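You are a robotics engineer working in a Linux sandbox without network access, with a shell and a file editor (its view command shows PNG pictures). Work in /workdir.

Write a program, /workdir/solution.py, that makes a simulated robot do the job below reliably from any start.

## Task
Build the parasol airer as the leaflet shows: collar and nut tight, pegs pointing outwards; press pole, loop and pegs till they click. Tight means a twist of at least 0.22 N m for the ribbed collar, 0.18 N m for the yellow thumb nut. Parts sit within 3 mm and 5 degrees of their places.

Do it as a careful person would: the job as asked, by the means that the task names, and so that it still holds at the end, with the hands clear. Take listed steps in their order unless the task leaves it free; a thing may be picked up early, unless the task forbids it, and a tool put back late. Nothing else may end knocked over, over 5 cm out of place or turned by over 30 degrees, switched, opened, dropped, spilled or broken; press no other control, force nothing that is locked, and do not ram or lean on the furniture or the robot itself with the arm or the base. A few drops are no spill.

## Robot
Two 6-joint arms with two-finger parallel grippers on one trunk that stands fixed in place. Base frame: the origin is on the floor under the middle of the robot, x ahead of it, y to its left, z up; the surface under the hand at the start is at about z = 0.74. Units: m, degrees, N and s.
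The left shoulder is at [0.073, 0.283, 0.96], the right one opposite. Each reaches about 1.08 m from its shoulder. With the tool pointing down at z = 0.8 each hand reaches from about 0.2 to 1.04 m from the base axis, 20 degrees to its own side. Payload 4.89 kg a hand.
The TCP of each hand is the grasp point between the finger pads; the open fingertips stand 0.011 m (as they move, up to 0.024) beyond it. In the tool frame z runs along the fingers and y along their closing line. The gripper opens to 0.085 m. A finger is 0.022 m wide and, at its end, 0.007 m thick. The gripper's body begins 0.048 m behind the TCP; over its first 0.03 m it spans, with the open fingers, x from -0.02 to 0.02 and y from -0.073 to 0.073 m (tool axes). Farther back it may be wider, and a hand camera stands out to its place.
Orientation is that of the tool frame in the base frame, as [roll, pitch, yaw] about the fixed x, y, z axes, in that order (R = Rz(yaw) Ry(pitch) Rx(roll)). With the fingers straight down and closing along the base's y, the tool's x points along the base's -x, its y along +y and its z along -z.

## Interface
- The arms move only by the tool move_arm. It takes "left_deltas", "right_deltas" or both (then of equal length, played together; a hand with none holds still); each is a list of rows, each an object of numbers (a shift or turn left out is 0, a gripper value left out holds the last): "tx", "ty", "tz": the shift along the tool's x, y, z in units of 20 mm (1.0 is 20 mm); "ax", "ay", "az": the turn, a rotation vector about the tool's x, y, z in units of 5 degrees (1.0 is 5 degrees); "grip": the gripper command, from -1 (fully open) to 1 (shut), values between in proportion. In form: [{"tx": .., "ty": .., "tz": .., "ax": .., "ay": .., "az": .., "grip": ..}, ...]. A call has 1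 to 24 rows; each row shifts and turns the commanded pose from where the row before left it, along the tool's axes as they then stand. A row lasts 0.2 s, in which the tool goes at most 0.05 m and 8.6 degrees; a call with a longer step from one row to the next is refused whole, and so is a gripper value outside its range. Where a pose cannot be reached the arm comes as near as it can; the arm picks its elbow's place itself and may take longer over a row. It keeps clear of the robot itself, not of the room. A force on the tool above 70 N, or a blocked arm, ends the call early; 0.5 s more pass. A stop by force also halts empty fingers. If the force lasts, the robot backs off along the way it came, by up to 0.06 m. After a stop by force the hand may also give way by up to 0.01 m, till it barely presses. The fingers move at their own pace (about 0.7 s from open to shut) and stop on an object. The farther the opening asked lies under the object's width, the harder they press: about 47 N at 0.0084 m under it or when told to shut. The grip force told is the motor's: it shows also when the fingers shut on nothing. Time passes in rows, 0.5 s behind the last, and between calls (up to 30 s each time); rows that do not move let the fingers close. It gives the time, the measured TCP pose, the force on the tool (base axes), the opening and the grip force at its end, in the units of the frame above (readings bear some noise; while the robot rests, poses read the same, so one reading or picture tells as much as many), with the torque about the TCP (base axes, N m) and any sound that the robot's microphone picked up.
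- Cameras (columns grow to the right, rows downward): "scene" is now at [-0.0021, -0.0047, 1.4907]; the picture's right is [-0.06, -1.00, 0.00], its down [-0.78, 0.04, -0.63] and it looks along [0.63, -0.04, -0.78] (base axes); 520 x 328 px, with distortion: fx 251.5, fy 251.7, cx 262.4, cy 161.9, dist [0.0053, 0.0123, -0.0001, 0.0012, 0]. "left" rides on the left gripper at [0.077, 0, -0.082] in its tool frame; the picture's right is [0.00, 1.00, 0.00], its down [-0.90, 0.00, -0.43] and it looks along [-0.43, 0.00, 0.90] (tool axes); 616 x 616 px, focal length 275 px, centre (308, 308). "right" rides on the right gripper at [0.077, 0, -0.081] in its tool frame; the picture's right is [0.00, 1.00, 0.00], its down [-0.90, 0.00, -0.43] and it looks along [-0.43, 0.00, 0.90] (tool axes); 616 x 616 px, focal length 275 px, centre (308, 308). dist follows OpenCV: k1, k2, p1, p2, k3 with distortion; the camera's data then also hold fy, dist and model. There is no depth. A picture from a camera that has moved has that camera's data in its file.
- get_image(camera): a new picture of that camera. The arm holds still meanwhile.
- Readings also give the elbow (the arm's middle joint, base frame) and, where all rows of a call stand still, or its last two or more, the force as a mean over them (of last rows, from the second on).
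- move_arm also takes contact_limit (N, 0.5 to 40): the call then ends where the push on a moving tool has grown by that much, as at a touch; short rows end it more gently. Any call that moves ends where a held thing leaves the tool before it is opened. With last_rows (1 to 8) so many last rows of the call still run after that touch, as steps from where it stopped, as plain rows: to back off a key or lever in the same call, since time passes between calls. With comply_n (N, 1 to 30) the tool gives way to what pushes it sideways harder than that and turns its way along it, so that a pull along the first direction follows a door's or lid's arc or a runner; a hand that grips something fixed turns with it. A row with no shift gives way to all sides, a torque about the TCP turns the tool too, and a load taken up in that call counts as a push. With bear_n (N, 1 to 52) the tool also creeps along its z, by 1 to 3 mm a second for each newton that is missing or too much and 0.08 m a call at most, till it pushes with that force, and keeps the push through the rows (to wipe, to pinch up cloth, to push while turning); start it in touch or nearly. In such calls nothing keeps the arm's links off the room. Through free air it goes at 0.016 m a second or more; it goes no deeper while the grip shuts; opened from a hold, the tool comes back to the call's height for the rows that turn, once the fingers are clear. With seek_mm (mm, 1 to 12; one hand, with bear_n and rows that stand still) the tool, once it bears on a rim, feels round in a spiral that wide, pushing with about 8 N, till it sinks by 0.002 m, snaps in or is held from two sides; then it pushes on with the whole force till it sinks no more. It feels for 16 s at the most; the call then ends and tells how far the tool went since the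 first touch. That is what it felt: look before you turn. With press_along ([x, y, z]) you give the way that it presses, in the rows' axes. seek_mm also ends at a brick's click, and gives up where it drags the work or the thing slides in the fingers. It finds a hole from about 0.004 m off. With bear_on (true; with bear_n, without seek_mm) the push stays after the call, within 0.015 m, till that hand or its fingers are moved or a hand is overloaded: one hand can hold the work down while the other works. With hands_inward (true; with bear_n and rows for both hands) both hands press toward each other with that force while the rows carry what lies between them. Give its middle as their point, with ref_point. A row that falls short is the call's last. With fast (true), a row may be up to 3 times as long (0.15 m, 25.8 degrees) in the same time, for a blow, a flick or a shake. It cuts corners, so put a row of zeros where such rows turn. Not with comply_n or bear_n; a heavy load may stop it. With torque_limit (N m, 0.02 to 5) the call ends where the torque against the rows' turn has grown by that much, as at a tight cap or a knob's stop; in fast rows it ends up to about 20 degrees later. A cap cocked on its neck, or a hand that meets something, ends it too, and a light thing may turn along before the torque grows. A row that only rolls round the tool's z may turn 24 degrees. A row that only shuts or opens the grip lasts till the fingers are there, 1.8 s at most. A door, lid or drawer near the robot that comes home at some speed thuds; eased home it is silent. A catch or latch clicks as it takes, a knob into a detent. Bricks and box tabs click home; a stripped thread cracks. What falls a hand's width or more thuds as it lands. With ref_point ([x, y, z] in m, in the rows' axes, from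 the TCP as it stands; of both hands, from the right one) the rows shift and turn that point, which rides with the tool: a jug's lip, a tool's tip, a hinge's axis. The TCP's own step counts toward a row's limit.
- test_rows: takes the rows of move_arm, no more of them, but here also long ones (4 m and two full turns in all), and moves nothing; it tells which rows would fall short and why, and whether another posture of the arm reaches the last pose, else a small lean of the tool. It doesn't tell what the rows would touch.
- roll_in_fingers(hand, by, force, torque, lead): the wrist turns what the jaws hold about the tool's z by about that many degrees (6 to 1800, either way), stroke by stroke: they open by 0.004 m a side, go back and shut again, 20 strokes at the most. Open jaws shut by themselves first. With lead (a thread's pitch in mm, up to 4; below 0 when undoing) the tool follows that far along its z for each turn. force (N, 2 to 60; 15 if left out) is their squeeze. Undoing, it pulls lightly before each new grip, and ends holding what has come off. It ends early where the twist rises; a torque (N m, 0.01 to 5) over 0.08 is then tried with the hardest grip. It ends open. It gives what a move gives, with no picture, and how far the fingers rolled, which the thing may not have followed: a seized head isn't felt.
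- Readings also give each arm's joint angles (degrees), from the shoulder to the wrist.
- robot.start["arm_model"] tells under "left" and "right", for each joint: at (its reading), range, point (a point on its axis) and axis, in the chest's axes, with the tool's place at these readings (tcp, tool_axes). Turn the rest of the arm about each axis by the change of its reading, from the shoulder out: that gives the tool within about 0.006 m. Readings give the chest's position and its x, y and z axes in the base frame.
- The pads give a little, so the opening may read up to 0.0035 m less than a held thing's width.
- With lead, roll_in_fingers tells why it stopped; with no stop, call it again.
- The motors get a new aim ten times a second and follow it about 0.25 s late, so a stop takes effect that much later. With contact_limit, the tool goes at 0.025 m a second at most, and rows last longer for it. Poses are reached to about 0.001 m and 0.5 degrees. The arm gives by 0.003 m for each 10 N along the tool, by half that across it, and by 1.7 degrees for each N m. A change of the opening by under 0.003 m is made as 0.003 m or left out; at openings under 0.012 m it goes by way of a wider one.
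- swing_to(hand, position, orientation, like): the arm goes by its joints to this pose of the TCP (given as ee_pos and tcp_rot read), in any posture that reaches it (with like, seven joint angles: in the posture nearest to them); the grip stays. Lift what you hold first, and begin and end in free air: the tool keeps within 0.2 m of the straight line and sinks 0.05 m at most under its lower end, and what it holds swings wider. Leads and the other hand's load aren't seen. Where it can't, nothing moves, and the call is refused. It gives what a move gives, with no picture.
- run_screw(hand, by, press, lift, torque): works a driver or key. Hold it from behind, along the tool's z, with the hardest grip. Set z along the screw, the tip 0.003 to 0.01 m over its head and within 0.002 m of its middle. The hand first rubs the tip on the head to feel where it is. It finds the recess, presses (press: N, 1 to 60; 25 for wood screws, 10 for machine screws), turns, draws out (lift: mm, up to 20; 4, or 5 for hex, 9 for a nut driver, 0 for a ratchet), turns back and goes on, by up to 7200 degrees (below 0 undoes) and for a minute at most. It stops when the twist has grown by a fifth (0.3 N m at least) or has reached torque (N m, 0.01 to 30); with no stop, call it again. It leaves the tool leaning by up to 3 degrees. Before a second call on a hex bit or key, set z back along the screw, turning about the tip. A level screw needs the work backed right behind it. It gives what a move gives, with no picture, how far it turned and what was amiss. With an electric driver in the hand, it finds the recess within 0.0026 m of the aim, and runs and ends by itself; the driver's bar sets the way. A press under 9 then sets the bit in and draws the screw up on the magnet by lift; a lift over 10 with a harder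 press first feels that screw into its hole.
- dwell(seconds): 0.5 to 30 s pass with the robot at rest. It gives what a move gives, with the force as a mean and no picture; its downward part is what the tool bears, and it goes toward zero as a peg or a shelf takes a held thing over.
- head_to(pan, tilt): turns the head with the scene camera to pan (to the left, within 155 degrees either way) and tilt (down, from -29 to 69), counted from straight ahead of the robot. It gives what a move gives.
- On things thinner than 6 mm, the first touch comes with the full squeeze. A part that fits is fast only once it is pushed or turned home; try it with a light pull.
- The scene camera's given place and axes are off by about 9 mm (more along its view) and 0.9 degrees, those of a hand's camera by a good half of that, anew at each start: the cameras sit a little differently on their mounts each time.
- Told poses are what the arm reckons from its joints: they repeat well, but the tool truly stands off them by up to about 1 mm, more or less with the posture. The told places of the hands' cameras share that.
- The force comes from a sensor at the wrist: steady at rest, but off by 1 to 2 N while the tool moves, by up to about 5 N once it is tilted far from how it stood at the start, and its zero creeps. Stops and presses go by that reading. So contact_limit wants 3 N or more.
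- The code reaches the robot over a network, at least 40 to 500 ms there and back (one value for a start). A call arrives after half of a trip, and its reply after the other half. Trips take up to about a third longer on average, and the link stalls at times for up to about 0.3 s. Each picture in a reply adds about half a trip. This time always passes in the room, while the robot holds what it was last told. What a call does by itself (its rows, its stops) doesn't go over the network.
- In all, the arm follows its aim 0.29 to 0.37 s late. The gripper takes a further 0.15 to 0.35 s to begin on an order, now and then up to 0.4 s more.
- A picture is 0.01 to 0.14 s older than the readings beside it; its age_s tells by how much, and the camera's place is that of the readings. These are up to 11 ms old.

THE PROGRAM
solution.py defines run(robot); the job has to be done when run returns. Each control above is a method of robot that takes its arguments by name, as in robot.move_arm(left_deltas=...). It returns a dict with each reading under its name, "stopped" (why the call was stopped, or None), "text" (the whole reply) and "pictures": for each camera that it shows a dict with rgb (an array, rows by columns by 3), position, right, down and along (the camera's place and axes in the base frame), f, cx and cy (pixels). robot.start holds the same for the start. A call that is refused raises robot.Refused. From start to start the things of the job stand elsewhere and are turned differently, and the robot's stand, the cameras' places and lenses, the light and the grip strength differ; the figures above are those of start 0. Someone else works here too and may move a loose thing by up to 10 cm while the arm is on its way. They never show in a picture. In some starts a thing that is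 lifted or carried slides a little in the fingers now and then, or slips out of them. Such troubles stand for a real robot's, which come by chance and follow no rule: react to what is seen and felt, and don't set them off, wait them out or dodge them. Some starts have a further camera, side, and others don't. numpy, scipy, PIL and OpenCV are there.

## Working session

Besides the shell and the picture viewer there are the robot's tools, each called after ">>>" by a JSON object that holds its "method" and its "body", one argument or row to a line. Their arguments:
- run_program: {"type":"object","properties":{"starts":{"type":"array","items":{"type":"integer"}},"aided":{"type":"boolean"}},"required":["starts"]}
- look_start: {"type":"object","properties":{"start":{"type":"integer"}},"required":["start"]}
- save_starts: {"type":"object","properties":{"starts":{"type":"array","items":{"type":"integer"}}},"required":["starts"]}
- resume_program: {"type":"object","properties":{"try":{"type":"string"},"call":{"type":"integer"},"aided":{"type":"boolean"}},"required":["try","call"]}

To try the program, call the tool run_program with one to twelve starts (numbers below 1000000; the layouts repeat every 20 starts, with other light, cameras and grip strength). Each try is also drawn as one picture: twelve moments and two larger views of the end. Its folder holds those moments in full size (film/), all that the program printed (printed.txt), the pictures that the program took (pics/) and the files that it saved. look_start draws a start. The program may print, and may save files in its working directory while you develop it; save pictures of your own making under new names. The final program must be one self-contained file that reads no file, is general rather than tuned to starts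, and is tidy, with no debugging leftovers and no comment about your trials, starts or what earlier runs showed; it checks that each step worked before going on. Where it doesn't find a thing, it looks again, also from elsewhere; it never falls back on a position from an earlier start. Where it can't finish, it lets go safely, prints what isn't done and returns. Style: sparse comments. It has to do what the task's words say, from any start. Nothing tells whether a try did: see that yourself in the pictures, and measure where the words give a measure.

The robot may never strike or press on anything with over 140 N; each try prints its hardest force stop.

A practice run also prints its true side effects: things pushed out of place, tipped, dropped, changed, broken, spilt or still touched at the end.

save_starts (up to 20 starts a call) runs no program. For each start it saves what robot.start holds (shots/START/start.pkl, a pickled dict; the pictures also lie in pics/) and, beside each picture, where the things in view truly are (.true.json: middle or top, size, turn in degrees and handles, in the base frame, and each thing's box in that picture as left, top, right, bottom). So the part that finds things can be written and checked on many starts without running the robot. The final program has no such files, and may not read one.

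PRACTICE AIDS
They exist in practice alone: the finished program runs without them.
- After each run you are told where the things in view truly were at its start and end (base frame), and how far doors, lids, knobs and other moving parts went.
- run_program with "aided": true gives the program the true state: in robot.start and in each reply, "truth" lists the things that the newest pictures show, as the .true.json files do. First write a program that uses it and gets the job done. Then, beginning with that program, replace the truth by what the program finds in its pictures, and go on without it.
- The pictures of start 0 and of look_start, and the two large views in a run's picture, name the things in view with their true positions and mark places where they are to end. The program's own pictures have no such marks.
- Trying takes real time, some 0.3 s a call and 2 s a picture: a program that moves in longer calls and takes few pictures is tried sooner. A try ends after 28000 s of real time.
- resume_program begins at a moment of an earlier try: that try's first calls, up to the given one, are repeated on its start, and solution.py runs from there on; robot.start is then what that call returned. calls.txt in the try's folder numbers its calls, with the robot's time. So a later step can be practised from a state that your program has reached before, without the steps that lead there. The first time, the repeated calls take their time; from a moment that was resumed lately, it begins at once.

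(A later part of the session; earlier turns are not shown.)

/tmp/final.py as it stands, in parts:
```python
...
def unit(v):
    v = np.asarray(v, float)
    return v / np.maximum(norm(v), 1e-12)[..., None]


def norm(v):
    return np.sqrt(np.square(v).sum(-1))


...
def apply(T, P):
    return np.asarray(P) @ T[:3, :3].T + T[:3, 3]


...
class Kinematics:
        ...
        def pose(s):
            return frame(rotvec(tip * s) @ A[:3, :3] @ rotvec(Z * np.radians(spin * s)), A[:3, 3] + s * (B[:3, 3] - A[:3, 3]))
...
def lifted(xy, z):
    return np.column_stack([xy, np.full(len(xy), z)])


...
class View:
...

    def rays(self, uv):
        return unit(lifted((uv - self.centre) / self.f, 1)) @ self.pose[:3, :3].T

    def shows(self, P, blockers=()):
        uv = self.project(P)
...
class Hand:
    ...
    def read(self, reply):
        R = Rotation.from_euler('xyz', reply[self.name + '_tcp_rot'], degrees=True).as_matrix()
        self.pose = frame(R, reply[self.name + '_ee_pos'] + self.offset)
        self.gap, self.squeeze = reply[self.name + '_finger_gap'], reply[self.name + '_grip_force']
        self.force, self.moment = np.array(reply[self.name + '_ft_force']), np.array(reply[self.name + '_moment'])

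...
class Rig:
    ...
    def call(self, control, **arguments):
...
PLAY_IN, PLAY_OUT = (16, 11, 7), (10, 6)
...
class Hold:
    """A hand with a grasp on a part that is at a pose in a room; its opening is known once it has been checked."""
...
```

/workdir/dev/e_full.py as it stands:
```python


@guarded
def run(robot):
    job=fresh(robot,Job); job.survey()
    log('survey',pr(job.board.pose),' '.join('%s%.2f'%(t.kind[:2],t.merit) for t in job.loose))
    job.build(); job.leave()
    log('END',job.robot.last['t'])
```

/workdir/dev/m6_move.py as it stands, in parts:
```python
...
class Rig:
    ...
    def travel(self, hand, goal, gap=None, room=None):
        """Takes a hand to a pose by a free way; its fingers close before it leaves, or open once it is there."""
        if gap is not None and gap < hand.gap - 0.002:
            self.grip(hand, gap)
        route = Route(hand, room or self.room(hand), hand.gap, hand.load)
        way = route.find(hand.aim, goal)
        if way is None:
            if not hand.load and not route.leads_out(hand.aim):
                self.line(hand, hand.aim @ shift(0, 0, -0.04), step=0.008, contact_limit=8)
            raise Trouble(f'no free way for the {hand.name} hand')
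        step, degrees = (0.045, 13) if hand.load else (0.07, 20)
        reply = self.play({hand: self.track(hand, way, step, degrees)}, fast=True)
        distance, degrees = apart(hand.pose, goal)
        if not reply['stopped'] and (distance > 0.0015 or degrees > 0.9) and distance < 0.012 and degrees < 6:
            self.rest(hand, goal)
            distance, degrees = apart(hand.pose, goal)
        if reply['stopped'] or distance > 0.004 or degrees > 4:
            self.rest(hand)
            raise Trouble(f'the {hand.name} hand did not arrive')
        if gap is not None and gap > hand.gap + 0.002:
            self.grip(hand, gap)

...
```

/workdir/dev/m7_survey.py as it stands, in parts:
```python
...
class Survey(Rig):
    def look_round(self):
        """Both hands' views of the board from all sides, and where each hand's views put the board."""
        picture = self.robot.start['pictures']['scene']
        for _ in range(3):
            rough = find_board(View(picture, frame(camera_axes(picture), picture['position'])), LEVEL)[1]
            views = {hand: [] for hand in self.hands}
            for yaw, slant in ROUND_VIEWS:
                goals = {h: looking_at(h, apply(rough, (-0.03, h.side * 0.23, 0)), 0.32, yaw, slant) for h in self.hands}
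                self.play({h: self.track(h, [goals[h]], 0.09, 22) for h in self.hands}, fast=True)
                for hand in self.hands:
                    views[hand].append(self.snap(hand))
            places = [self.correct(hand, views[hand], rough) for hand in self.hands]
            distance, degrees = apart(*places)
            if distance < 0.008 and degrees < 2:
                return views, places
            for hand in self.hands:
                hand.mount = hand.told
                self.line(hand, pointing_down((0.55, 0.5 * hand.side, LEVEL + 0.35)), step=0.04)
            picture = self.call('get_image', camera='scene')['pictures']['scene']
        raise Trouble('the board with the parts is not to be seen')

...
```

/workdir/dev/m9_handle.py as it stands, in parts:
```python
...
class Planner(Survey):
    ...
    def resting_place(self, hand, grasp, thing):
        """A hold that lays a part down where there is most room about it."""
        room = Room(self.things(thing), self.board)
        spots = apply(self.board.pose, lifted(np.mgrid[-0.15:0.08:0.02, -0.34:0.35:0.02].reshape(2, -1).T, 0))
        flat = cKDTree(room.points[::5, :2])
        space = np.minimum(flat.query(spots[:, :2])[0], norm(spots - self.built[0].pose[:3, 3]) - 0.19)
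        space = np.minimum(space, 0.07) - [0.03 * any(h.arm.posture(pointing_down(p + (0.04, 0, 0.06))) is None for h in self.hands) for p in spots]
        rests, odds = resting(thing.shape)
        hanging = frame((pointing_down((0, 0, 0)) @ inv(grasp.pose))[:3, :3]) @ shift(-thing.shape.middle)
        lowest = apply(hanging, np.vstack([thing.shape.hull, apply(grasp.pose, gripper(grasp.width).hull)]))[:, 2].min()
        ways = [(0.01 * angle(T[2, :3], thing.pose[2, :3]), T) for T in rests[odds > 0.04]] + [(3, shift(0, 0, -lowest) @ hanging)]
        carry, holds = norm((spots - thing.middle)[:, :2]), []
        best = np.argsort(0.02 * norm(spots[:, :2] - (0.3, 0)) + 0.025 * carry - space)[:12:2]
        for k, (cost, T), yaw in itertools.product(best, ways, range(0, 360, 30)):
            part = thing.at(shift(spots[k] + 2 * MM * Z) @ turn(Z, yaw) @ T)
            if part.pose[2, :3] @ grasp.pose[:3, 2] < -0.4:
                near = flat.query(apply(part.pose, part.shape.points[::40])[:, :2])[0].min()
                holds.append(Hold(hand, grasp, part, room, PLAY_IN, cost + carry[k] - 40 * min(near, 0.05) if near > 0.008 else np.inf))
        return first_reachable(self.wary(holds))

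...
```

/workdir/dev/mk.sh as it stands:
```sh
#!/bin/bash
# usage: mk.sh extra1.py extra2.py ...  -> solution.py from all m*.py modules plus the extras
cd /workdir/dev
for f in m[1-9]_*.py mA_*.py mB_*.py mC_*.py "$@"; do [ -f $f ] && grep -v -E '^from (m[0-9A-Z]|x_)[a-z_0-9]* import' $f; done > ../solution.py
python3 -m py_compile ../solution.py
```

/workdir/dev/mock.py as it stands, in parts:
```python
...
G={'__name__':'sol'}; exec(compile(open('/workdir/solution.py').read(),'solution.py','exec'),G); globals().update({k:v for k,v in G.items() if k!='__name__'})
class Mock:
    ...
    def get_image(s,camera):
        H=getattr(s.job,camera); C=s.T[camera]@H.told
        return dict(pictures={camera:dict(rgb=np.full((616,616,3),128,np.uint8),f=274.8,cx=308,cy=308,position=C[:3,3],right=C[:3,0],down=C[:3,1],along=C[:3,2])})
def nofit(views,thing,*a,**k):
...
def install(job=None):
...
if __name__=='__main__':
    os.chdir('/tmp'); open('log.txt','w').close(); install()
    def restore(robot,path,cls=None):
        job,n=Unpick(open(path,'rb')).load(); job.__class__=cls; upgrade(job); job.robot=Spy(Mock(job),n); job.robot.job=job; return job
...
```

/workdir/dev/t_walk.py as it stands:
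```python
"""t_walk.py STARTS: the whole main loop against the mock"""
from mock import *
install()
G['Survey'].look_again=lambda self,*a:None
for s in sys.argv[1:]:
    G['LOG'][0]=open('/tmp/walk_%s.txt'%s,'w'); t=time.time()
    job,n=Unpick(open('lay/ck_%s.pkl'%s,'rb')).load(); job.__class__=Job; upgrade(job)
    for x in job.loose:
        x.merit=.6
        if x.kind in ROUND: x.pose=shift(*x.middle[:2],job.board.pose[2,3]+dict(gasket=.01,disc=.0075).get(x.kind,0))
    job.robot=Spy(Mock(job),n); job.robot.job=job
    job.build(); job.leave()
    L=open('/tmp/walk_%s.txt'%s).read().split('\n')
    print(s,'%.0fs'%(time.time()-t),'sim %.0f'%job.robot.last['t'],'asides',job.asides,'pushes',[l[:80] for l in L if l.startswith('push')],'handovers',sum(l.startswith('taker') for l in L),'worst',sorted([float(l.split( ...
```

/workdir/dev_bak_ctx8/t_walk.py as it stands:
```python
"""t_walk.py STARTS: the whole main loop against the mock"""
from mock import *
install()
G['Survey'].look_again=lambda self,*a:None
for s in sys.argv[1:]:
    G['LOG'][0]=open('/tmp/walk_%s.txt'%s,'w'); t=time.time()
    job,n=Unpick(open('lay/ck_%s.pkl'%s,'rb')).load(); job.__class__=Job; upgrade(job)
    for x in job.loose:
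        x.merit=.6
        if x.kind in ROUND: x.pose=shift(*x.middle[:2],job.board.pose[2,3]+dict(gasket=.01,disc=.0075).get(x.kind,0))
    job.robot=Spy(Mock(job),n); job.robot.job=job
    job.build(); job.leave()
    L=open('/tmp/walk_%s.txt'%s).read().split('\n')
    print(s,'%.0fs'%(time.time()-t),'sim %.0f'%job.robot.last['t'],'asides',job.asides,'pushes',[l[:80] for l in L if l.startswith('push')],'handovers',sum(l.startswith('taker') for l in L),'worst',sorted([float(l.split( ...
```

```bash
cd /workdir/dev; ls lay; (python3 t_walk.py 0 2 4 6 8 10 12 14 16 18 > /tmp/wa.txt 2>&1 &) ; python3 t_walk.py 1 3 5 7 9 11 13 15 17 19 > /tmp/wb.txt 2>&1 & sleep 570; cat /tmp/wa.txt /tmp/wb.txt | cut -c1-250
```

```text
ck_0.pkl
ck_1.pkl
ck_10.pkl
ck_11.pkl
ck_12.pkl
ck_13.pkl
ck_14.pkl
ck_15.pkl
ck_16.pkl
ck_17.pkl
ck_19.pkl
ck_2.pkl
ck_3.pkl
ck_4.pkl
ck_5.pkl
ck_6.pkl
ck_7.pkl
ck_8.pkl
ck_9.pkl
stuck_10_arm.pkl
stuck_11_arm.pkl
stuck_11_peg.pkl
stuck_13_arm.pkl
stuck_14_peg.pkl
stuck_19_peg.pkl
stuck_1_peg.pkl
stuck_4_loop.pkl
stuck_4_peg.pkl
stuck_5_loop.pkl
stuck_7_peg.pkl
views_0.pkl
views_1.pkl
views_10.pkl
views_11.pkl
views_12.pkl
views_13.pkl
views_14.pkl
views_15.pkl
views_16.pkl
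views_17.pkl
views_19.pkl
views_2.pkl
views_3.pkl
views_4.pkl
views_5.pkl
views_6.pkl
views_7.pkl
views_8.pkl
views_9.pkl
Hitch: 'text'
Hitch: 'text'
Hitch: 'text'
Hitch: 'text'
Hitch: 'text'
Hitch: 'text'
Hitch: 'text'
Hitch: 'text'
Hitch: 'text'
Hitch: 'text'
Hitch: 'text'
Hitch: 'text'
Not done: dish (1 of 1)
Not done: gasket (1 of 1)
Not done: collar (1 of 1)
Not done: pole (1 of 1)
Not done: hub (1 of 1)
Not done: arm (6 of 6)
Not done: disc (1 of 1)
Not done: nut (1 of 1)
Not done: loop (1 of 1)
Not done: peg (6 of 6)
0 6s sim 16 asides 0 pushes [] handovers 0 worst [0.59, 0.59, 0.59] ["'text') y_out(holds)", "'text') y_out(holds)", "'text') y_out(holds)", "'text') y_out(holds)"]
Hitch: 'text'
Hitch: 'text'
Hitch: 'text'
Hitch: 'text'
Hitch: 'text'
Hitch: 'text'
Hitch: 'text'
Hitch: 'text'
Hitch: 'text'
Hitch: 'text'
Hitch: 'text'
Hitch: 'text'
Not done: dish (1 of 1)
Not done: gasket (1 of 1)
Not done: collar (1 of 1)
Not done: pole (1 of 1)
Not done: hub (1 of 1)
Not done: arm (6 of 6)
Not done: disc (1 of 1)
Not done: nut (1 of 1)
Not done: loop (1 of 1)
Not done: peg (6 of 6)
2 5s sim 16 asides 0 pushes [] handovers 0 worst [0.59, 0.59, 0.59] ["'text') y_out(holds)", "'text') y_out(holds)", "'text') y_out(holds)", "'text') y_out(holds)"]
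Hitch: 'text'
Hitch: 'text'
Hitch: 'text'
Hitch: 'text'
Hitch: 'text'
Hitch: 'text'
Hitch: 'text'
Hitch: 'text'
Hitch: 'text'
Hitch: 'text'
Hitch: 'text'
Hitch: 'text'
Not done: dish (1 of 1)
Not done: gasket (1 of 1)
Not done: collar (1 of 1)
Not done: pole (1 of 1)
Not done: hub (1 of 1)
Not done: arm (6 of 6)
Not done: disc (1 of 1)
Not done: nut (1 of 1)
Not done: loop (1 of 1)
Not done: peg (6 of 6)
4 5s sim 16 asides 0 pushes [] handovers 0 worst [0.59, 0.59, 0.59] ["'text') y_out(holds)", "'text') y_out(holds)", "'text') y_out(holds)", "'text') y_out(holds)"]
Hitch: 'text'
Hitch: 'text'
Hitch: 'text'
Hitch: 'text'
Hitch: 'text'
Hitch: 'text'
Hitch: 'text'
Hitch: 'text'
Hitch: 'text'
Hitch: 'text'
Hitch: 'text'
Hitch: 'text'
Not done: dish (1 of 1)
Not done: gasket (1 of 1)
Not done: collar (1 of 1)
Not done: pole (1 of 1)
Not done: hub (1 of 1)
Not done: arm (6 of 6)
Not done: disc (1 of 1)
Not done: nut (1 of 1)
Not done: loop (1 of 1)
Not done: peg (6 of 6)
6 5s sim 16 asides 0 pushes [] handovers 0 worst [0.59, 0.59, 0.59] ["'text') y_out(holds)", "'text') y_out(holds)", "'text') y_out(holds)", "'text') y_out(holds)"]
Hitch: 'text'
Hitch: 'text'
Hitch: 'text'
Hitch: 'text'
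Hitch: 'text'
Hitch: 'text'
Hitch: 'text'
Hitch: 'text'
Hitch: 'text'
Hitch: 'text'
Hitch: 'text'
Hitch: 'text'
Not done: dish (1 of 1)
Not done: gasket (1 of 1)
Not done: collar (1 of 1)
Not done: pole (1 of 1)
Not done: hub (1 of 1)
Not done: arm (6 of 6)
Not done: disc (1 of 1)
Not done: nut (1 of 1)
Not done: loop (1 of 1)
Not done: peg (6 of 6)
8 5s sim 16 asides 0 pushes [] handovers 0 worst [0.59, 0.59, 0.59] ["'text') y_out(holds)", "'text') y_out(holds)", "'text') y_out(holds)", "'text') y_out(holds)"]
Hitch: 'text'
Hitch: 'text'
Hitch: 'text'
Hitch: 'text'
Hitch: 'text'
Hitch: 'text'
Hitch: 'text'
Hitch: 'text'
Hitch: 'text'
Hitch: 'text'
Hitch: 'text'
Hitch: 'text'
Not done: dish (1 of 1)
Not done: gasket (1 of 1)
Not done: collar (1 of 1)
Not done: pole (1 of 1)
Not done: hub (1 of 1)
Not done: arm (6 of 6)
Not done: disc (1 of 1)
Not done: nut (1 of 1)
Not done: loop (1 of 1)
Not done: peg (6 of 6)
10 7s sim 16 asides 0 pushes [] handovers 0 worst [0.59, 0.59, 0.59] ["'text') y_out(holds)", "'text') y_out(holds)", "'text') y_out(holds)", "'text') y_out(holds)"]
Hitch: 'text'
Hitch: 'text'
Hitch: 'text'
Hitch: 'text'
Hitch: 'text'
Hitch: 'text'
Hitch: 'text'
Hitch: 'text'
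Hitch: 'text'
Hitch: 'text'
Hitch: 'text'
Hitch: 'text'
Not done: dish (1 of 1)
Not done: gasket (1 of 1)
Not done: collar (1 of 1)
Not done: pole (1 of 1)
Not done: hub (1 of 1)
Not done: arm (6 of 6)
Not done: disc (1 of 1)
Not done: nut (1 of 1)
Not done: loop (1 of 1)
Not done: peg (6 of 6)
12 5s sim 16 asides 0 pushes [] handovers 0 worst [0.59, 0.59, 0.59] ["'text') y_out(holds)", "'text') y_out(holds)", "'text') y_out(holds)", "'text') y_out(holds)"]
Hitch: 'text'
Hitch: 'text'
Hitch: 'text'
Hitch: 'text'
Hitch: 'text'
Hitch: 'text'
Hitch: 'text'
Hitch: 'text'
Hitch: 'text'
Hitch: 'text'
Hitch: 'text'
Hitch: 'text'
Not done: dish (1 of 1)
Not done: gasket (1 of 1)
Not done: collar (1 of 1)
Not done: pole (1 of 1)
Not done: hub (1 of 1)
Not done: arm (6 of 6)
Not done: disc (1 of 1)
Not done: nut (1 of 1)
Not done: loop (1 of 1)
Not done: peg (6 of 6)
14 5s sim 16 asides 0 pushes [] handovers 0 worst [0.59, 0.59, 0.59] ["'text') y_out(holds)", "'text') y_out(holds)", "'text') y_out(holds)", "'text') y_out(holds)"]
Hitch: 'text'
Hitch: 'text'
Hitch: 'text'
Hitch: 'text'
Hitch: 'text'
Hitch: 'text'
Hitch: 'text'
Hitch: 'text'
Hitch: 'text'
Hitch: 'text'
Hitch: 'text'
Hitch: 'text'
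Not done: dish (1 of 1)
Not done: gasket (1 of 1)
Not done: collar (1 of 1)
Not done: pole (1 of 1)
Not done: hub (1 of 1)
Not done: arm (6 of 6)
Not done: disc (1 of 1)
Not done: nut (1 of 1)
Not done: loop (1 of 1)
Not done: peg (6 of 6)
16 5s sim 16 asides 0 pushes [] handovers 0 worst [0.59, 0.59, 0.59] ["'text') y_out(holds)", "'text') y_out(holds)", "'text') y_out(holds)", "'text') y_out(holds)"]
Traceback (most recent call last):
  File "/workdir/dev/t_walk.py", line 7, in <module>
    job,n=Unpick(open('lay/ck_%s.pkl'%s,'rb')).load(); job.__class__=Job; upgrade(job)
                 ~~~~^^^^^^^^^^^^^^^^^^^^^^^^
FileNotFoundError: [Errno 2] No such file or directory: 'lay/ck_18.pkl'
Hitch: 'text'
Hitch: 'text'
Hitch: 'text'
Hitch: 'text'
Hitch: 'text'
Hitch: 'text'
Hitch: 'text'
Hitch: 'text'
Hitch: 'text'
Hitch: 'text'
Hitch: 'text'
Hitch: 'text'
Not done: dish (1 of 1)
Not done: gasket (1 of 1)
Not done: collar (1 of 1)
Not done: pole (1 of 1)
Not done: hub (1 of 1)
Not done: arm (6 of 6)
Not done: disc (1 of 1)
Not done: nut (1 of 1)
Not done: loop (1 of 1)
Not done: peg (6 of 6)
1 5s sim 16 asides 0 pushes [] handovers 0 worst [0.59, 0.59, 0.59] ["'text') y_out(holds)", "'text') y_out(holds)", "'text') y_out(holds)", "'text') y_out(holds)"]
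Hitch: 'text'
Hitch: 'text'
Hitch: 'text'
Hitch: 'text'
Hitch: 'text'
Hitch: 'text'
Hitch: 'text'
Hitch: 'text'
Hitch: 'text'
Hitch: 'text'
Hitch: 'text'
Hitch: 'text'
Not done: dish (1 of 1)
Not done: gasket (1 of 1)
Not done: collar (1 of 1)
Not done: pole (1 of 1)
Not done: hub (1 of 1)
Not done: arm (6 of 6)
Not done: disc (1 of 1)
Not done: nut (1 of 1)
Not done: loop (1 of 1)
Not done: peg (6 of 6)
3 5s sim 16 asides 0 pushes [] handovers 0 worst [0.59, 0.59, 0.59] ["'text') y_out(holds)", "'text') y_out(holds)", "'text') y_out(holds)", "'text') y_out(holds)"]
Hitch: 'text'
Hitch: 'text'
Hitch: 'text'
Hitch: 'text'
Hitch: 'text'
Hitch: 'text'
Hitch: 'text'
Hitch: 'text'
Hitch: 'text'
Hitch: 'text'
Hitch: 'text'
Hitch: 'text'
Not done: dish (1 of 1)
Not done: gasket (1 of 1)
Not done: collar (1 of 1)
Not done: pole (1 of 1)
Not done: hub (1 of 1)
Not done: arm (6 of 6)
Not done: disc (1 of 1)
Not done: nut (1 of 1)
Not done: loop (1 of 1)
Not done: peg (6 of 6)
5 4s sim 16 asides 0 pushes [] handovers 0 worst [0.59, 0.59, 0.59] ["'text') y_out(holds)", "'text') y_out(holds)", "'text') y_out(holds)", "'text') y_out(holds)"]
Hitch: 'text'
Hitch: 'text'
Hitch: 'text'
Hitch: 'text'
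Hitch: 'text'
Hitch: 'text'
Hitch: 'text'
Hitch: 'text'
Hitch: 'text'
Hitch: 'text'
Hitch: 'text'
Hitch: 'text'
Not done: dish (1 of 1)
Not done: gasket (1 of 1)
Not done: collar (1 of 1)
Not done: pole (1 of 1)
Not done: hub (1 of 1)
Not done: arm (6 of 6)
Not done: disc (1 of 1)
Not done: nut (1 of 1)
Not done: loop (1 of 1)
Not done: peg (6 of 6)
7 7s sim 16 asides 0 pushes [] handovers 0 worst [0.59, 0.59, 0.59] ["'text') y_out(holds)", "'text') y_out(holds)", "'text') y_out(holds)", "'text') y_out(holds)"]
Hitch: 'text'
Hitch: 'text'
Hitch: 'text'
Hitch: 'text'
Hitch: 'text'
Hitch: 'text'
Hitch: 'text'
Hitch: 'text'
Hitch: 'text'
Hitch: 'text'
Hitch: 'text'
Hitch: 'text'
Not done: dish (1 of 1)
Not done: gasket (1 of 1)
Not done: collar (1 of 1)
Not done: pole (1 of 1)
Not done: hub (1 of 1)
Not done: arm (6 of 6)
Not done: disc (1 of 1)
Not done: nut (1 of 1)
Not done: loop (1 of 1)
Not done: peg (6 of 6)
9 5s sim 16 asides 0 pushes [] handovers 0 worst [0.59, 0.59, 0.59] ["'text') y_out(holds)", "'text') y_out(holds)", "'text') y_out(holds)", "'text') y_out(holds)"]
Hitch: 'text'
Hitch: 'text'
Hitch: 'text'
Hitch: 'text'
Hitch: 'text'
Hitch: 'text'
Hitch: 'text'
Hitch: 'text'
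Hitch: 'text'
Hitch: 'text'
Hitch: 'text'
Hitch: 'text'
Not done: dish (1 of 1)
Not done: gasket (1 of 1)
Not done: collar (1 of 1)
Not done: pole (1 of 1)
Not done: hub (1 of 1)
Not done: arm (6 of 6)
Not done: disc (1 of 1)
Not done: nut (1 of 1)
Not done: loop (1 of 1)
Not done: peg (6 of 6)
11 5s sim 16 asides 0 pushes [] handovers 0 worst [0.59, 0.59, 0.59] ["'text') y_out(holds)", "'text') y_out(holds)", "'text') y_out(holds)", "'text') y_out(holds)"]
Hitch: 'text'
Hitch: 'text'
Hitch: 'text'
Hitch: 'text'
Hitch: 'text'
Hitch: 'text'
Hitch: 'text'
Hitch: 'text'
Hitch: 'text'
Hitch: 'text'
Hitch: 'text'
Hitch: 'text'
Not done: dish (1 of 1)
Not done: gasket (1 of 1)
Not done: collar (1 of 1)
Not done: pole (1 of 1)
Not done: hub (1 of 1)
Not done: arm (6 of 6)
Not done: disc (1 of 1)
Not done: nut (1 of 1)
Not done: loop (1 of 1)
Not done: peg (6 of 6)
13 5s sim 16 asides 0 pushes [] handovers 0 worst [0.59, 0.59, 0.59] ["'text') y_out(holds)", "'text') y_out(holds)", "'text') y_out(holds)", "'text') y_out(holds)"]
Hitch: 'text'
Hitch: 'text'
Hitch: 'text'
Hitch: 'text'
Hitch: 'text'
Hitch: 'text'
Hitch: 'text'
Hitch: 'text'
Hitch: 'text'
Hitch: 'text'
Hitch: 'text'
Hitch: 'text'
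Not done: dish (1 of 1)
Not done: gasket (1 of 1)
Not done: collar (1 of 1)
Not done: pole (1 of 1)
Not done: hub (1 of 1)
Not done: arm (6 of 6)
Not done: disc (1 of 1)
Not done: nut (1 of 1)
Not done: loop (1 of 1)
Not done: peg (6 of 6)
15 5s sim 16 asides 0 pushes [] handovers 0 worst [0.59, 0.59, 0.59] ["'text') y_out(holds)", "'text') y_out(holds)", "'text') y_out(holds)", "'text') y_out(holds)"]
Hitch: 'text'
Hitch: 'text'
Hitch: 'text'
Hitch: 'text'
Hitch: 'text'
Hitch: 'text'
Hitch: 'text'
Hitch: 'text'
Hitch: 'text'
Hitch: 'text'
Hitch: 'text'
Hitch: 'text'
Not done: dish (1 of 1)
Not done: gasket (1 of 1)
Not done: collar (1 of 1)
Not done: pole (1 of 1)
Not done: hub (1 of 1)
Not done: arm (6 of 6)
Not done: disc (1 of 1)
Not done: nut (1 of 1)
Not done: loop (1 of 1)
Not done: peg (6 of 6)
17 6s sim 16 asides 0 pushes [] handovers 0 worst [0.59, 0.59, 0.59] ["'text') y_out(holds)", "'text') y_out(holds)", "'text') y_out(holds)", "'text') y_out(holds)"]
Hitch: 'text'
Hitch: 'text'
Hitch: 'text'
Hitch: 'text'
Hitch: 'text'
Hitch: 'text'
Hitch: 'text'
Hitch: 'text'
Hitch: 'text'
Hitch: 'text'
Hitch: 'text'
Hitch: 'text'
Not done: dish (1 of 1)
Not done: gasket (1 of 1)
Not done: collar (1 of 1)
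Not done: pole (1 of 1)
Not done: hub (1 of 1)
Not done: arm (6 of 6)
Not done: disc (1 of 1)
Not done: nut (1 of 1)
Not done: loop (1 of 1)
Not done: peg (6 of 6)
19 6s sim 16 asides 0 pushes [] handovers 0 worst [0.59, 0.59, 0.59] ["'text') y_out(holds)", "'text') y_out(holds)", "'text') y_out(holds)", "'text') y_out(holds)"]
```

```bash
cd /workdir/dev; python3 - <<'E'
def sub(f,a,b,n=1):
    s=open(f).read(); assert s.count(a)>=1,(f,a); assert n==0 or s.count(a)==n,(f,a,s.count(a)); open(f,'w').write(s.replace(a,b))
sub('mock.py',"return dict(pictures={camera","return dict(text='',pictures={camera")
sub('m7_survey.py',"self.call('get_image', camera='scene')","self.robot.get_image(camera='scene')")
sub('m4_see.py','''    def rays(self, uv):
        return unit(lifted((uv - self.centre) / self.f, 1)) @ self.pose[:3, :3].T

''','')
sub('t_walk.py',"install()\n","install(); G['print']=lambda *a:None\n")
E
./mk.sh x_dev.py e_full.py
(python3 t_walk.py 0 2 4 6 8 10 12 14 16 > /tmp/wa.txt 2>&1 &) ; python3 t_walk.py 1 3 5 7 9 11 13 15 17 19 > /tmp/wb.txt 2>&1 & sleep 100; cat /tmp/wa.txt /tmp/wb.txt | cut -c1-200 | head
```

```text
Traceback (most recent call last):
  File "solution.py", line 2418, in build
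    if not self.work():
           ~~~~~~~~~^^
  File "solution.py", line 2394, in work
    self.step(kind)
    ~~~~~~~~~^^^^^^
  File "solution.py", line 2375, in step
    self.carry_out(holds)
    ~~~~~~~~~~~~~~^^^^^^^
```

```bash
cd /workdir/dev; tail -25 /tmp/wa.txt | cut -c1-160; pkill -f t_walk
```

```text
    self.add(holds)
    ~~~~~~~~^^^^^^^
  File "solution.py", line 2135, in add
    hold = self.fetch(holds)
  File "solution.py", line 1914, in fetch
    log('plan', holds[0].part.kind, rel(self, holds[0].part.pose), ' | '.join('%s %.2f w%.0f o%.0f %s' % (h.hand.name, h.cost, h.grasp.width * 1000, h.opening *
    ~~~^^^^^^^^^^^^^^^^^^^^^^^^^^^^^^^^^^^^^^^^^^^^^^^^^^^^^^^^^^^^^^^^^^^^^^^^^^^^^^^^^^^^^^^^^^^^^^^^^^^^^^^^^^^^^^^^^^^^^^^^^^^^^^^^^^^^^^^^^^^^^^^^^^^^^^^^^
  File "solution.py", line 2440, in log
    print(*a,file=LOG[0],flush=True)
    ~~~~~^^^^^^^^^^^^^^^^^^^^^^^^^^^
TypeError: <lambda>() got an unexpected keyword argument 'file'

During handling of the above exception, another exception occurred:

Traceback (most recent call last):
  File "/workdir/dev/t_walk.py", line 12, in <module>
    job.build(); job.leave()
    ~~~~~~~~~^^
  File "solution.py", line 2422, in build
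    log('TROUBLE', repr(trouble), '' if isinstance(trouble, Trouble) else traceback.format_exc()[-700:])
    ~~~^^^^^^^^^^^^^^^^^^^^^^^^^^^^^^^^^^^^^^^^^^^^^^^^^^^^^^^^^^^^^^^^^^^^^^^^^^^^^^^^^^^^^^^^^^^^^^^^^
  File "solution.py", line 2440, in log
    print(*a,file=LOG[0],flush=True)
    ~~~~~^^^^^^^^^^^^^^^^^^^^^^^^^^^
TypeError: <lambda>() got an unexpected keyword argument 'file'
```

```bash
cd /workdir/dev; sed -i "s/G\['print'\]=lambda \*a:None/G['print']=lambda *a,**k:k and print(*a,**k)/" t_walk.py; (python3 t_walk.py 0 2 4 6 8 10 12 14 16 > /tmp/wa.txt 2>&1 &) ; python3 t_walk.py 1 3 5 7 9 11 13 15 17 19 > /tmp/wb.txt 2>&1 & sleep 120; cat /tmp/wa.txt /tmp/wb.txt | cut -c1-200 | head
```

```text
0 57s sim 916 asides 0 pushes [] handovers 7 worst [1.26, 1.41, 1.91] []
1 69s sim 986 asides 3 pushes ['push arm (-56.1 264.5 18.3) (-0.5 9.0 -92.2) (16.0 -0.6 0.0) left (-79.7 213.1 2'] handovers 8 worst [2.06, 2.26, 5.04] []
```

```bash
cd /workdir; sed -n 60,202p dev/m8_grasp.py
```

```text
            slab = Q[np.abs(Q[:, 0] - x) < 0.012]
            for tip in slab[:, 2].min() + np.array([5, 7.5, 10, 13, 17]) * MM:
                outer = slab[slab[:, 2] < tip + 0.5 * MM]
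                q = outer[(outer[:, 2] < tip - 2.2 * MM) & (np.abs(outer[:, 0] - x) < 0.009)]
                if len(q) < 4 or np.ptp(q[:, 4]) < np.ptp(outer[:, 4]) - 0.3 * MM:
                    continue
                low, high = outer[:, 1].min(), outer[:, 1].max()
                a, b = q[(q[:, 1] < low + 1.3 * MM) & (q[:, 3] < -0.85), 0], q[(q[:, 1] > high - 1.3 * MM) & (q[:, 3] > 0.85), 0]
                touch, width = min(len(a), len(b)) * shape.spacing ** 2, high - low
                if touch > 15 and 0.003 < width < widest and max(a.min(), b.min()) < min(a.max(), b.max()) + 0.1 * width:
                    pose = T @ shift(x, (low + high) / 2, tip - fingertip(width))
                    cost = (skew / 15) ** 2 + max(0, 1 - touch / 110) + ((np.r_[a, b].mean() - x) / 0.007) ** 2 + 0.8 * (width > 0.07)
                    grasps += [Grasp(pose @ turn(Z, side), width, cost) for side in (0, 180)]
    return grasps


def touches(thing, direction):
    """Shut fingertips set beside a part as it lies, to push it in a direction."""
    T = axes(Z, cross(Z, direction), apply(thing.pose, thing.shape.points.mean(0)))
    P, grasps = apply(inv(T) @ thing.pose, thing.shape.points), []
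    for yaw, lean, offset in itertools.product(range(0, 360, 45), (0, 20, -20), (0, 6, -6, 14, -14, 28, -28)):
        pose = pointing_down((0, offset * MM, 0), yaw, lean) @ shift(0, 0, -fingertip(0))
        G = apply(pose, gripper(0).points)
        rise = P[:, 2].min() + 2.5 * MM - G[:, 2].min()
        G = G[G[:, 2] + rise < max(P[:, 2].max(), P[:, 2].min() + 6 * MM)]
        met = P[(P[:, 1] > G[:, 1].min()) & (P[:, 1] < G[:, 1].max())]
        if len(met) and np.ptp(met[:, 1]) > 4 * MM:
            first = met[met[:, 0] < met[:, 0].min() + 1.5 * MM].mean(0)
            cost = abs(first[1]) / 0.015 + abs(first[1] - offset * MM) / 0.01 + abs(lean) / 40
            grasps.append(Grasp(inv(thing.pose) @ T @ shift(first[0] - G[:, 0].max() - RUN_UP, 0, rise) @ pose, 0, cost, True))
    return grasps


BACK_OFF, RUN_UP = 0.05, 0.005
PLAY_IN, PLAY_OUT = (16, 11, 7), (10, 6)


def awkwardness(hand, T):
    q = hand.arm.posture(T)
    if q is None:
        return np.inf
    return (angle(T[:3, 2], -Z) / 50) ** 2 + 0.3 * (q['roll'] / 150) ** 4 + 0.3 * ((q['bend'] - 90) / 60) ** 4 + 0.5 * (q['pitch'] / 100) ** 4


class Hold:
    """A hand with a grasp on a part that is at a pose in a room; its opening is known once it has been checked."""

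    def __init__(self, hand, grasp, part, room, plays, cost=0.0, rise=0.0):
        self.hand, self.grasp, self.part, self.room, self.plays, self.rise = hand, grasp, part, room, plays, rise
        self.tool, self.opening, self.way_out, self.checked = part.pose @ grasp.pose, None, None, False
        self.cost = cost + awkwardness(hand, self.tool)

    def check(self):
        """Finds the widest opening that leaves room about the fingers, and adds a cost for tightness."""
        if not self.checked:
            self.checked, best = True, np.inf
            shut = self.room.clearance(self.hand, self.tool, self.grasp.width) if self.grasp.spares(self.part.shape) else 0
            if self.rise and shut > 0.7 * MM:
                shut = min(shut, *(self.room.clearance(self.hand, shift(0, 0, self.rise * k) @ self.tool, self.grasp.width) for k in (0.5, 1)))
            for k, play in enumerate(self.plays):
                gap, least = min(self.grasp.width + play * MM, OPEN), shut
                for back in (0, 0.012, 0.03, BACK_OFF):
                    if least > 0.7 * MM:
                        least = min(least, self.room.clearance(self.hand, self.tool @ shift(0, 0, -back), gap))
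                cost = 0.3 * k + 0.3 * max(0, 3 - least / MM)
                if least > 0.7 * MM and cost < best:
                    self.opening, best = gap, cost
                if best <= 0.3 * (k + 1):
                    break
            self.cost += best
        return self.cost < np.inf

    def load(self):
        return self.part.at(inv(self.grasp.pose))

    def lift(self):
        """The pose to which the part is raised straight, before it is carried off."""
        if self.rise:
            return shift(0, 0, self.rise) @ self.tool
        T, need = self.tool, min(self.room.clearance(self.hand, self.tool, self.grasp.width), 0.003)
        for k in range(1, 9):
            higher = shift(0, 0, 0.004 * k) @ self.tool
            if self.room.clearance(self.hand, higher, self.grasp.width) < need:
                break
            T = higher
        return T

    def is_reachable(self):
        """Whether the hand can get there and away again."""
        self.way_out = (Route(self.hand, self.room, self.opening, None).leads_out(self.tool @ shift(0, 0, -BACK_OFF))
                        and Route(self.hand, self.room, self.grasp.width, self.load()).leads_out(self.lift()))
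        if not self.way_out:
            self.cost = np.inf
        return self.cost < np.inf


def best_holds(holds, count, patience=200):
    good = []
    for hold in sorted((h for h in holds if h.cost < np.inf), key=lambda h: h.cost)[:patience]:
        if len(good) >= count and hold.cost > sorted(h.cost for h in good)[count - 1]:
            break
        if hold.check():
            good.append(hold)
    return sorted(good, key=lambda h: h.cost)[:count]


def first_reachable(holds):
    return next((hold for hold in best_holds(holds, 6) if hold.is_reachable()), None)


def pick_holds(hands, thing, room, grasps):
    centre = thing.shape.points.mean(0)
    grasps = [g for g in grasps if g.clear is not False and thing.pose[2, :3] @ g.pose[:3, 2] < -0.4]
    grasps = [g for g in grasps if not room.surely_blocks(thing.pose @ g.pose, min(g.width + 0.007, OPEN))]
    return [Hold(hand, g, thing, room, PLAY_IN, g.cost + 3 * max(0, -hand.side * thing.middle[1] - 0.05) + 8 * norm(g.pose[:3, 3] - centre))
            for hand in hands for g in grasps]


def grips_agree(giving, taking, spare=0.014):
    """Whether a second hand can come to its grasp and the first can let go, without touching each other."""
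    if angle(giving.pose[:3, 2], taking.pose[:3, 2]) < 60:
        return False
    bodies = [Thing('hand', giving.pose, shape) for shape in (gripper(giving.width + spare), gripper(giving.width), CAMERA_HOUSING)]
    for back, shape in itertools.product((0, 0.025), (gripper(taking.width + spare), gripper(taking.width), CAMERA_HOUSING)):
        P = apply(taking.pose @ shift(0, 0, -back), shape.points[::3])
        if min(body.distance(P).min() for body in bodies) < 0.005:
            return False
    return True


def meetings(giver, giving, taker, taking, spots):
    """Poses of a part in the air for passing it from hand to hand, the easiest first."""
    across = (giving.pose[:3, 2] - taking.pose[:3, 2]) * taker.side
    middle = (giving.pose[:3, 3] + taking.pose[:3, 3]) / 2
    down = giving.pose[:3, 2] + taking.pose[:3, 2] + 1e-3 * giving.pose[:3, 0]
    found, level = [], axes(-Z, Y) @ inv(axes(down, across, middle))
    for yaw, spin in itertools.product((0, 25, -25, 50, -50), range(0, 360, 20)):
        turned = turn(Z, yaw) @ turn(Y, spin) @ level
        if max(turned[2, :3] @ g.pose[:3, 2] for g in (giving, taking)) < 0.1:
            for cost, spot in spots:
                part = shift(spot) @ turned
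                found.append((cost + awkwardness(giver, part @ giving.pose) + awkwardness(taker, part @ taking.pose), part))
    return [pair for pair in sorted(found, key=lambda pair: pair[0]) if pair[0] < np.inf]
```

```bash
cd /workdir; for r in runs/028*/ runs/024*/; do grep -B3 -m1 '^held dish' $r/log.txt | grep -o ' g[0-9.]*/[0-9]*' | tail -1; done | tr '\n' ' '; sleep 500; cat /tmp/wa.txt /tmp/wb.txt | cut -c1-230
```

```text
 g4.4/36  g4.1/35  g3.6/40  g3.6/37  g3.6/33  g3.6/43  g3.6/42  g3.9/37 0 57s sim 916 asides 0 pushes [] handovers 7 worst [1.26, 1.41, 1.91] []
2 83s sim 1020 asides 5 pushes ['push peg (-37.5 322.7 15.9) (81.2 -1.8 -166.6) (-16.3 -53.6 0.0) left (-51.6 352', 'push peg (-53.8 269.1 15.9) (81.2 -1.8 -166.6) (-4.7 -15.3 0.0) left (-47.4 299.'] handovers 7 worst [0.9, 1.83, 
4 89s sim 1067 asides 8 pushes ['push peg (-54.0 385.7 15.5) (81.5 -1.0 -163.7) (-3.8 -15.5 0.0) left (-49.2 416.', 'push peg (-57.8 370.2 15.5) (81.5 -1.0 -163.7) (-3.8 -15.5 0.0) left (-52.3 403.'] handovers 7 worst [2.04, 3.18,
6 52s sim 931 asides 0 pushes [] handovers 8 worst [1.92, 1.94, 2.04] []
8 67s sim 986 asides 1 pushes [] handovers 9 worst [1.52, 1.94, 4.42] []
10 58s sim 969 asides 1 pushes [] handovers 8 worst [1.45, 1.72, 1.79] []
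12 33s sim 429 asides 0 pushes [] handovers 3 worst [0.62, 0.63, 2.1] ["no arm is to be seen') ", "no arm is to be seen') ", "no arm is to be seen') "]
14 81s sim 983 asides 4 pushes ['push peg (-77.2 210.2 16.2) (81.0 0.7 32.4) (3.8 -87.9 0.0) left (-76.0 294.7 29', 'push peg (-73.4 122.3 16.2) (81.0 0.7 32.4) (0.7 -16.0 0.0) left (-59.4 182.5 26', 'push peg (-140.7 375.8 16.4) 
1 69s sim 986 asides 3 pushes ['push arm (-56.1 264.5 18.3) (-0.5 9.0 -92.2) (16.0 -0.6 0.0) left (-79.7 213.1 2'] handovers 8 worst [2.06, 2.26, 5.04] []
3 61s sim 966 asides 2 pushes [] handovers 6 worst [1.5, 1.94, 2.09] []
5 68s sim 993 asides 2 pushes ['push peg (-94.4 218.5 6.6) (80.8 -32.9 118.4) (-50.8 117.5 0.0) right (-134.3 18'] handovers 6 worst [1.14, 1.24, 2.05] []
7 54s sim 951 asides 1 pushes [] handovers 7 worst [1.94, 1.99, 2.04] []
9 56s sim 947 asides 2 pushes [] handovers 5 worst [1.91, 1.93, 1.99] []
11 71s sim 1005 asides 3 pushes ['push peg (-152.0 381.9 15.8) (80.8 -0.9 -84.4) (31.9 3.0 0.0) left (-178.9 368.2'] handovers 7 worst [2.04, 2.35, 2.36] []
13 65s sim 1022 asides 3 pushes ['push arm (-73.9 139.2 4.9) (88.8 -1.0 83.3) (-1.9 -15.9 0.0) left (-54.3 269.0 2'] handovers 10 worst [1.4, 2.1, 3.35] []
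15 61s sim 987 asides 2 pushes [] handovers 8 worst [1.9, 1.93, 2.06] []
17 60s sim 932 asides 1 pushes ['push peg (-42.4 357.8 7.0) (80.2 -32.1 -159.1) (-15.1 53.9 0.0) left (-53.2 269.'] handovers 8 worst [0.91, 0.96, 2.11] []
```

```bash
cd /workdir/dev; sed -i 's/and distance < 0.012 and degrees < 6:/and distance < 0.008 and degrees < 4:/' m6_move.py; sleep 30; tail -qn1 /tmp/wa.txt /tmp/wb.txt | cut -c1-200; pkill -f t_walk; ./mk.sh x_dev.py e_full.py; df -h /workdir | tail -1; du -sh ../runs
```

```text
16 166s sim 1325 asides 25 pushes [] handovers 9 worst [1.6, 1.93, 5.72] []
19 82s sim 1013 asides 4 pushes ['push peg (-54.1 370.5 15.7) (80.5 -0.2 124.0) (-13.3 -8.9 0.0) left (-36.9 395.3', 'push peg (-67.4 361.5 15.7) (80.5 -0.2 124.0) (1.1 -16.0 0.0) left (-63.6 404.7 ',
/dev/vda        252G  7.4G   74G  10% /
5.4G	../runs
```

```bash
grep -E '^(plan|urgent|push|TROU)' /tmp/walk_16.txt | sed -E 's/\) \([^)]*\)/)/g; s/ w[0-9]+ o[0-9]+//g' | cut -c1-130 | sed -n 6,34p
```

```text
urgent [('loop', '(20 -151 7)'), ('arm', '(7 159 6)'), ('arm', '(-54 222 12)')]
plan loop (6.1 -132.2 11.1) right 0.82 (24.0 -155.3 27.0) | right -1.87 (-23.6 -240.0 28.4)
urgent [('arm', '(7 159 6)'), ('arm', '(-54 222 12)')]
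plan arm (-46.9 146.9 5.6) left 0.23 (22.5 159.7 28.6) | left 0.85 (-32.1 242.6 151.8) | right 0.84 (-87.9 237.4 148.2) | right 0.
urgent [('arm', '(-54 222 12)')]
plan arm (-49.2 276.5 18.5) left 1.36 (-58.7 164.3 38.9) | left -0.60 (-67.7 159.8 40.5)
urgent [('arm', '(-70 218 13)')]
plan arm (-70.0 272.3 19.5) left 1.55 (-66.4 159.7 40.7) | left -0.65 (-66.4 159.7 40.7)
urgent [('arm', '(-70 218 13)')]
plan arm (-70.0 272.3 19.5) left 1.55 (-66.4 159.7 40.7) | left -0.65 (-66.4 159.7 40.7)
urgent [('arm', '(-70 218 13)')]
plan arm (-70.0 272.3 19.5) left 1.55 (-66.4 159.7 40.7) | left -0.65 (-66.4 159.7 40.7)
urgent [('arm', '(-70 218 13)')]
plan arm (-70.0 272.3 19.5) left 1.55 (-66.4 159.7 40.7) | left -0.65 (-66.4 159.7 40.7)
urgent [('arm', '(-70 218 13)')]
plan arm (-70.0 272.3 19.5) left 1.55 (-66.4 159.7 40.7) | left -0.65 (-66.4 159.7 40.7)
urgent [('arm', '(-70 218 13)')]
plan arm (-70.0 272.3 19.5) left 1.55 (-66.4 159.7 40.7) | left -0.65 (-66.4 159.7 40.7)
urgent [('arm', '(-70 218 13)')]
plan arm (-70.0 272.3 19.5) left 1.55 (-66.4 159.7 40.7) | left -0.65 (-66.4 159.7 40.7)
urgent [('arm', '(-70 218 13)')]
plan arm (-70.0 272.3 19.5) left 1.55 (-66.4 159.7 40.7) | left -0.65 (-66.4 159.7 40.7)
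urgent [('arm', '(-70 218 13)')]
plan arm (-70.0 272.3 19.5) left 1.55 (-66.4 159.7 40.7) | left -0.65 (-66.4 159.7 40.7)
urgent [('arm', '(-70 218 13)')]
plan arm (-70.0 272.3 19.5) left 1.55 (-66.4 159.7 40.7) | left -0.65 (-66.4 159.7 40.7)
urgent [('arm', '(-70 218 13)')]
plan arm (-70.0 272.3 19.5) left 1.55 (-66.4 159.7 40.7) | left -0.65 (-66.4 159.7 40.7)
urgent [('arm', '(-70 218 13)')]
```

```bash
cd /workdir/dev; python3 - <<'E'
def sub(f,a,b,n=1):
    s=open(f).read(); assert s.count(a)>=1,(f,a); assert n==0 or s.count(a)==n,(f,a,s.count(a)); open(f,'w').write(s.replace(a,b))
f='m9_handle.py'
sub(f,"        best = np.argsort(0.02","        carry[carry < 0.1] = 1\n        best = np.argsort(0.02")
sub(f,'''                near = flat.query(apply(part.pose, part.shape.points[::40])[:, :2])[0].min()
                holds.append(Hold(hand, grasp, part, room, PLAY_IN, cost + carry[k] - 40 * min(near, 0.05) if near > 0.008 else np.inf))
''','''                P = apply(part.pose, part.shape.points[::40])[:, :2]
                near, under = flat.query(P)[0].min(), max(0.2 - norm(P - self.built[0].pose[:2, 3]).min(), 0)
                if near > 0.008:
                    holds.append(Hold(hand, grasp, part, room, PLAY_IN, cost + carry[k] + 20 * under - 40 * min(near, 0.05)))
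''')
E
./mk.sh x_dev.py e_full.py; (python3 t_walk.py 16 4 14 2 > /tmp/wa.txt 2>&1 &) ; python3 t_walk.py 1 13 19 11 8 > /tmp/wb.txt 2>&1 ; sleep 10; cat /tmp/wa.txt /tmp/wb.txt | sed -E "s/pushes \[.*\] hand/hand/" | cut -c1-200
```

```text
16 62s sim 1002 asides 2 handovers 8 worst [1.36, 1.6, 1.93] []
4 87s sim 1043 asides 7 handovers 7 worst [2.04, 3.18, 3.34] []
14 81s sim 983 asides 4 handovers 8 worst [1.86, 1.87, 1.97] []
2 78s sim 1020 asides 5 handovers 7 worst [0.9, 1.83, 1.93] []
1 72s sim 987 asides 3 handovers 8 worst [2.06, 2.26, 5.04] []
13 68s sim 1022 asides 3 handovers 10 worst [1.4, 2.1, 3.35] []
19 74s sim 1013 asides 4 handovers 8 worst [2.09, 2.17, 2.4] []
11 64s sim 1005 asides 3 handovers 7 worst [2.04, 2.35, 2.36] []
8 60s sim 986 asides 1 handovers 9 worst [1.52, 1.94, 4.42] []
```

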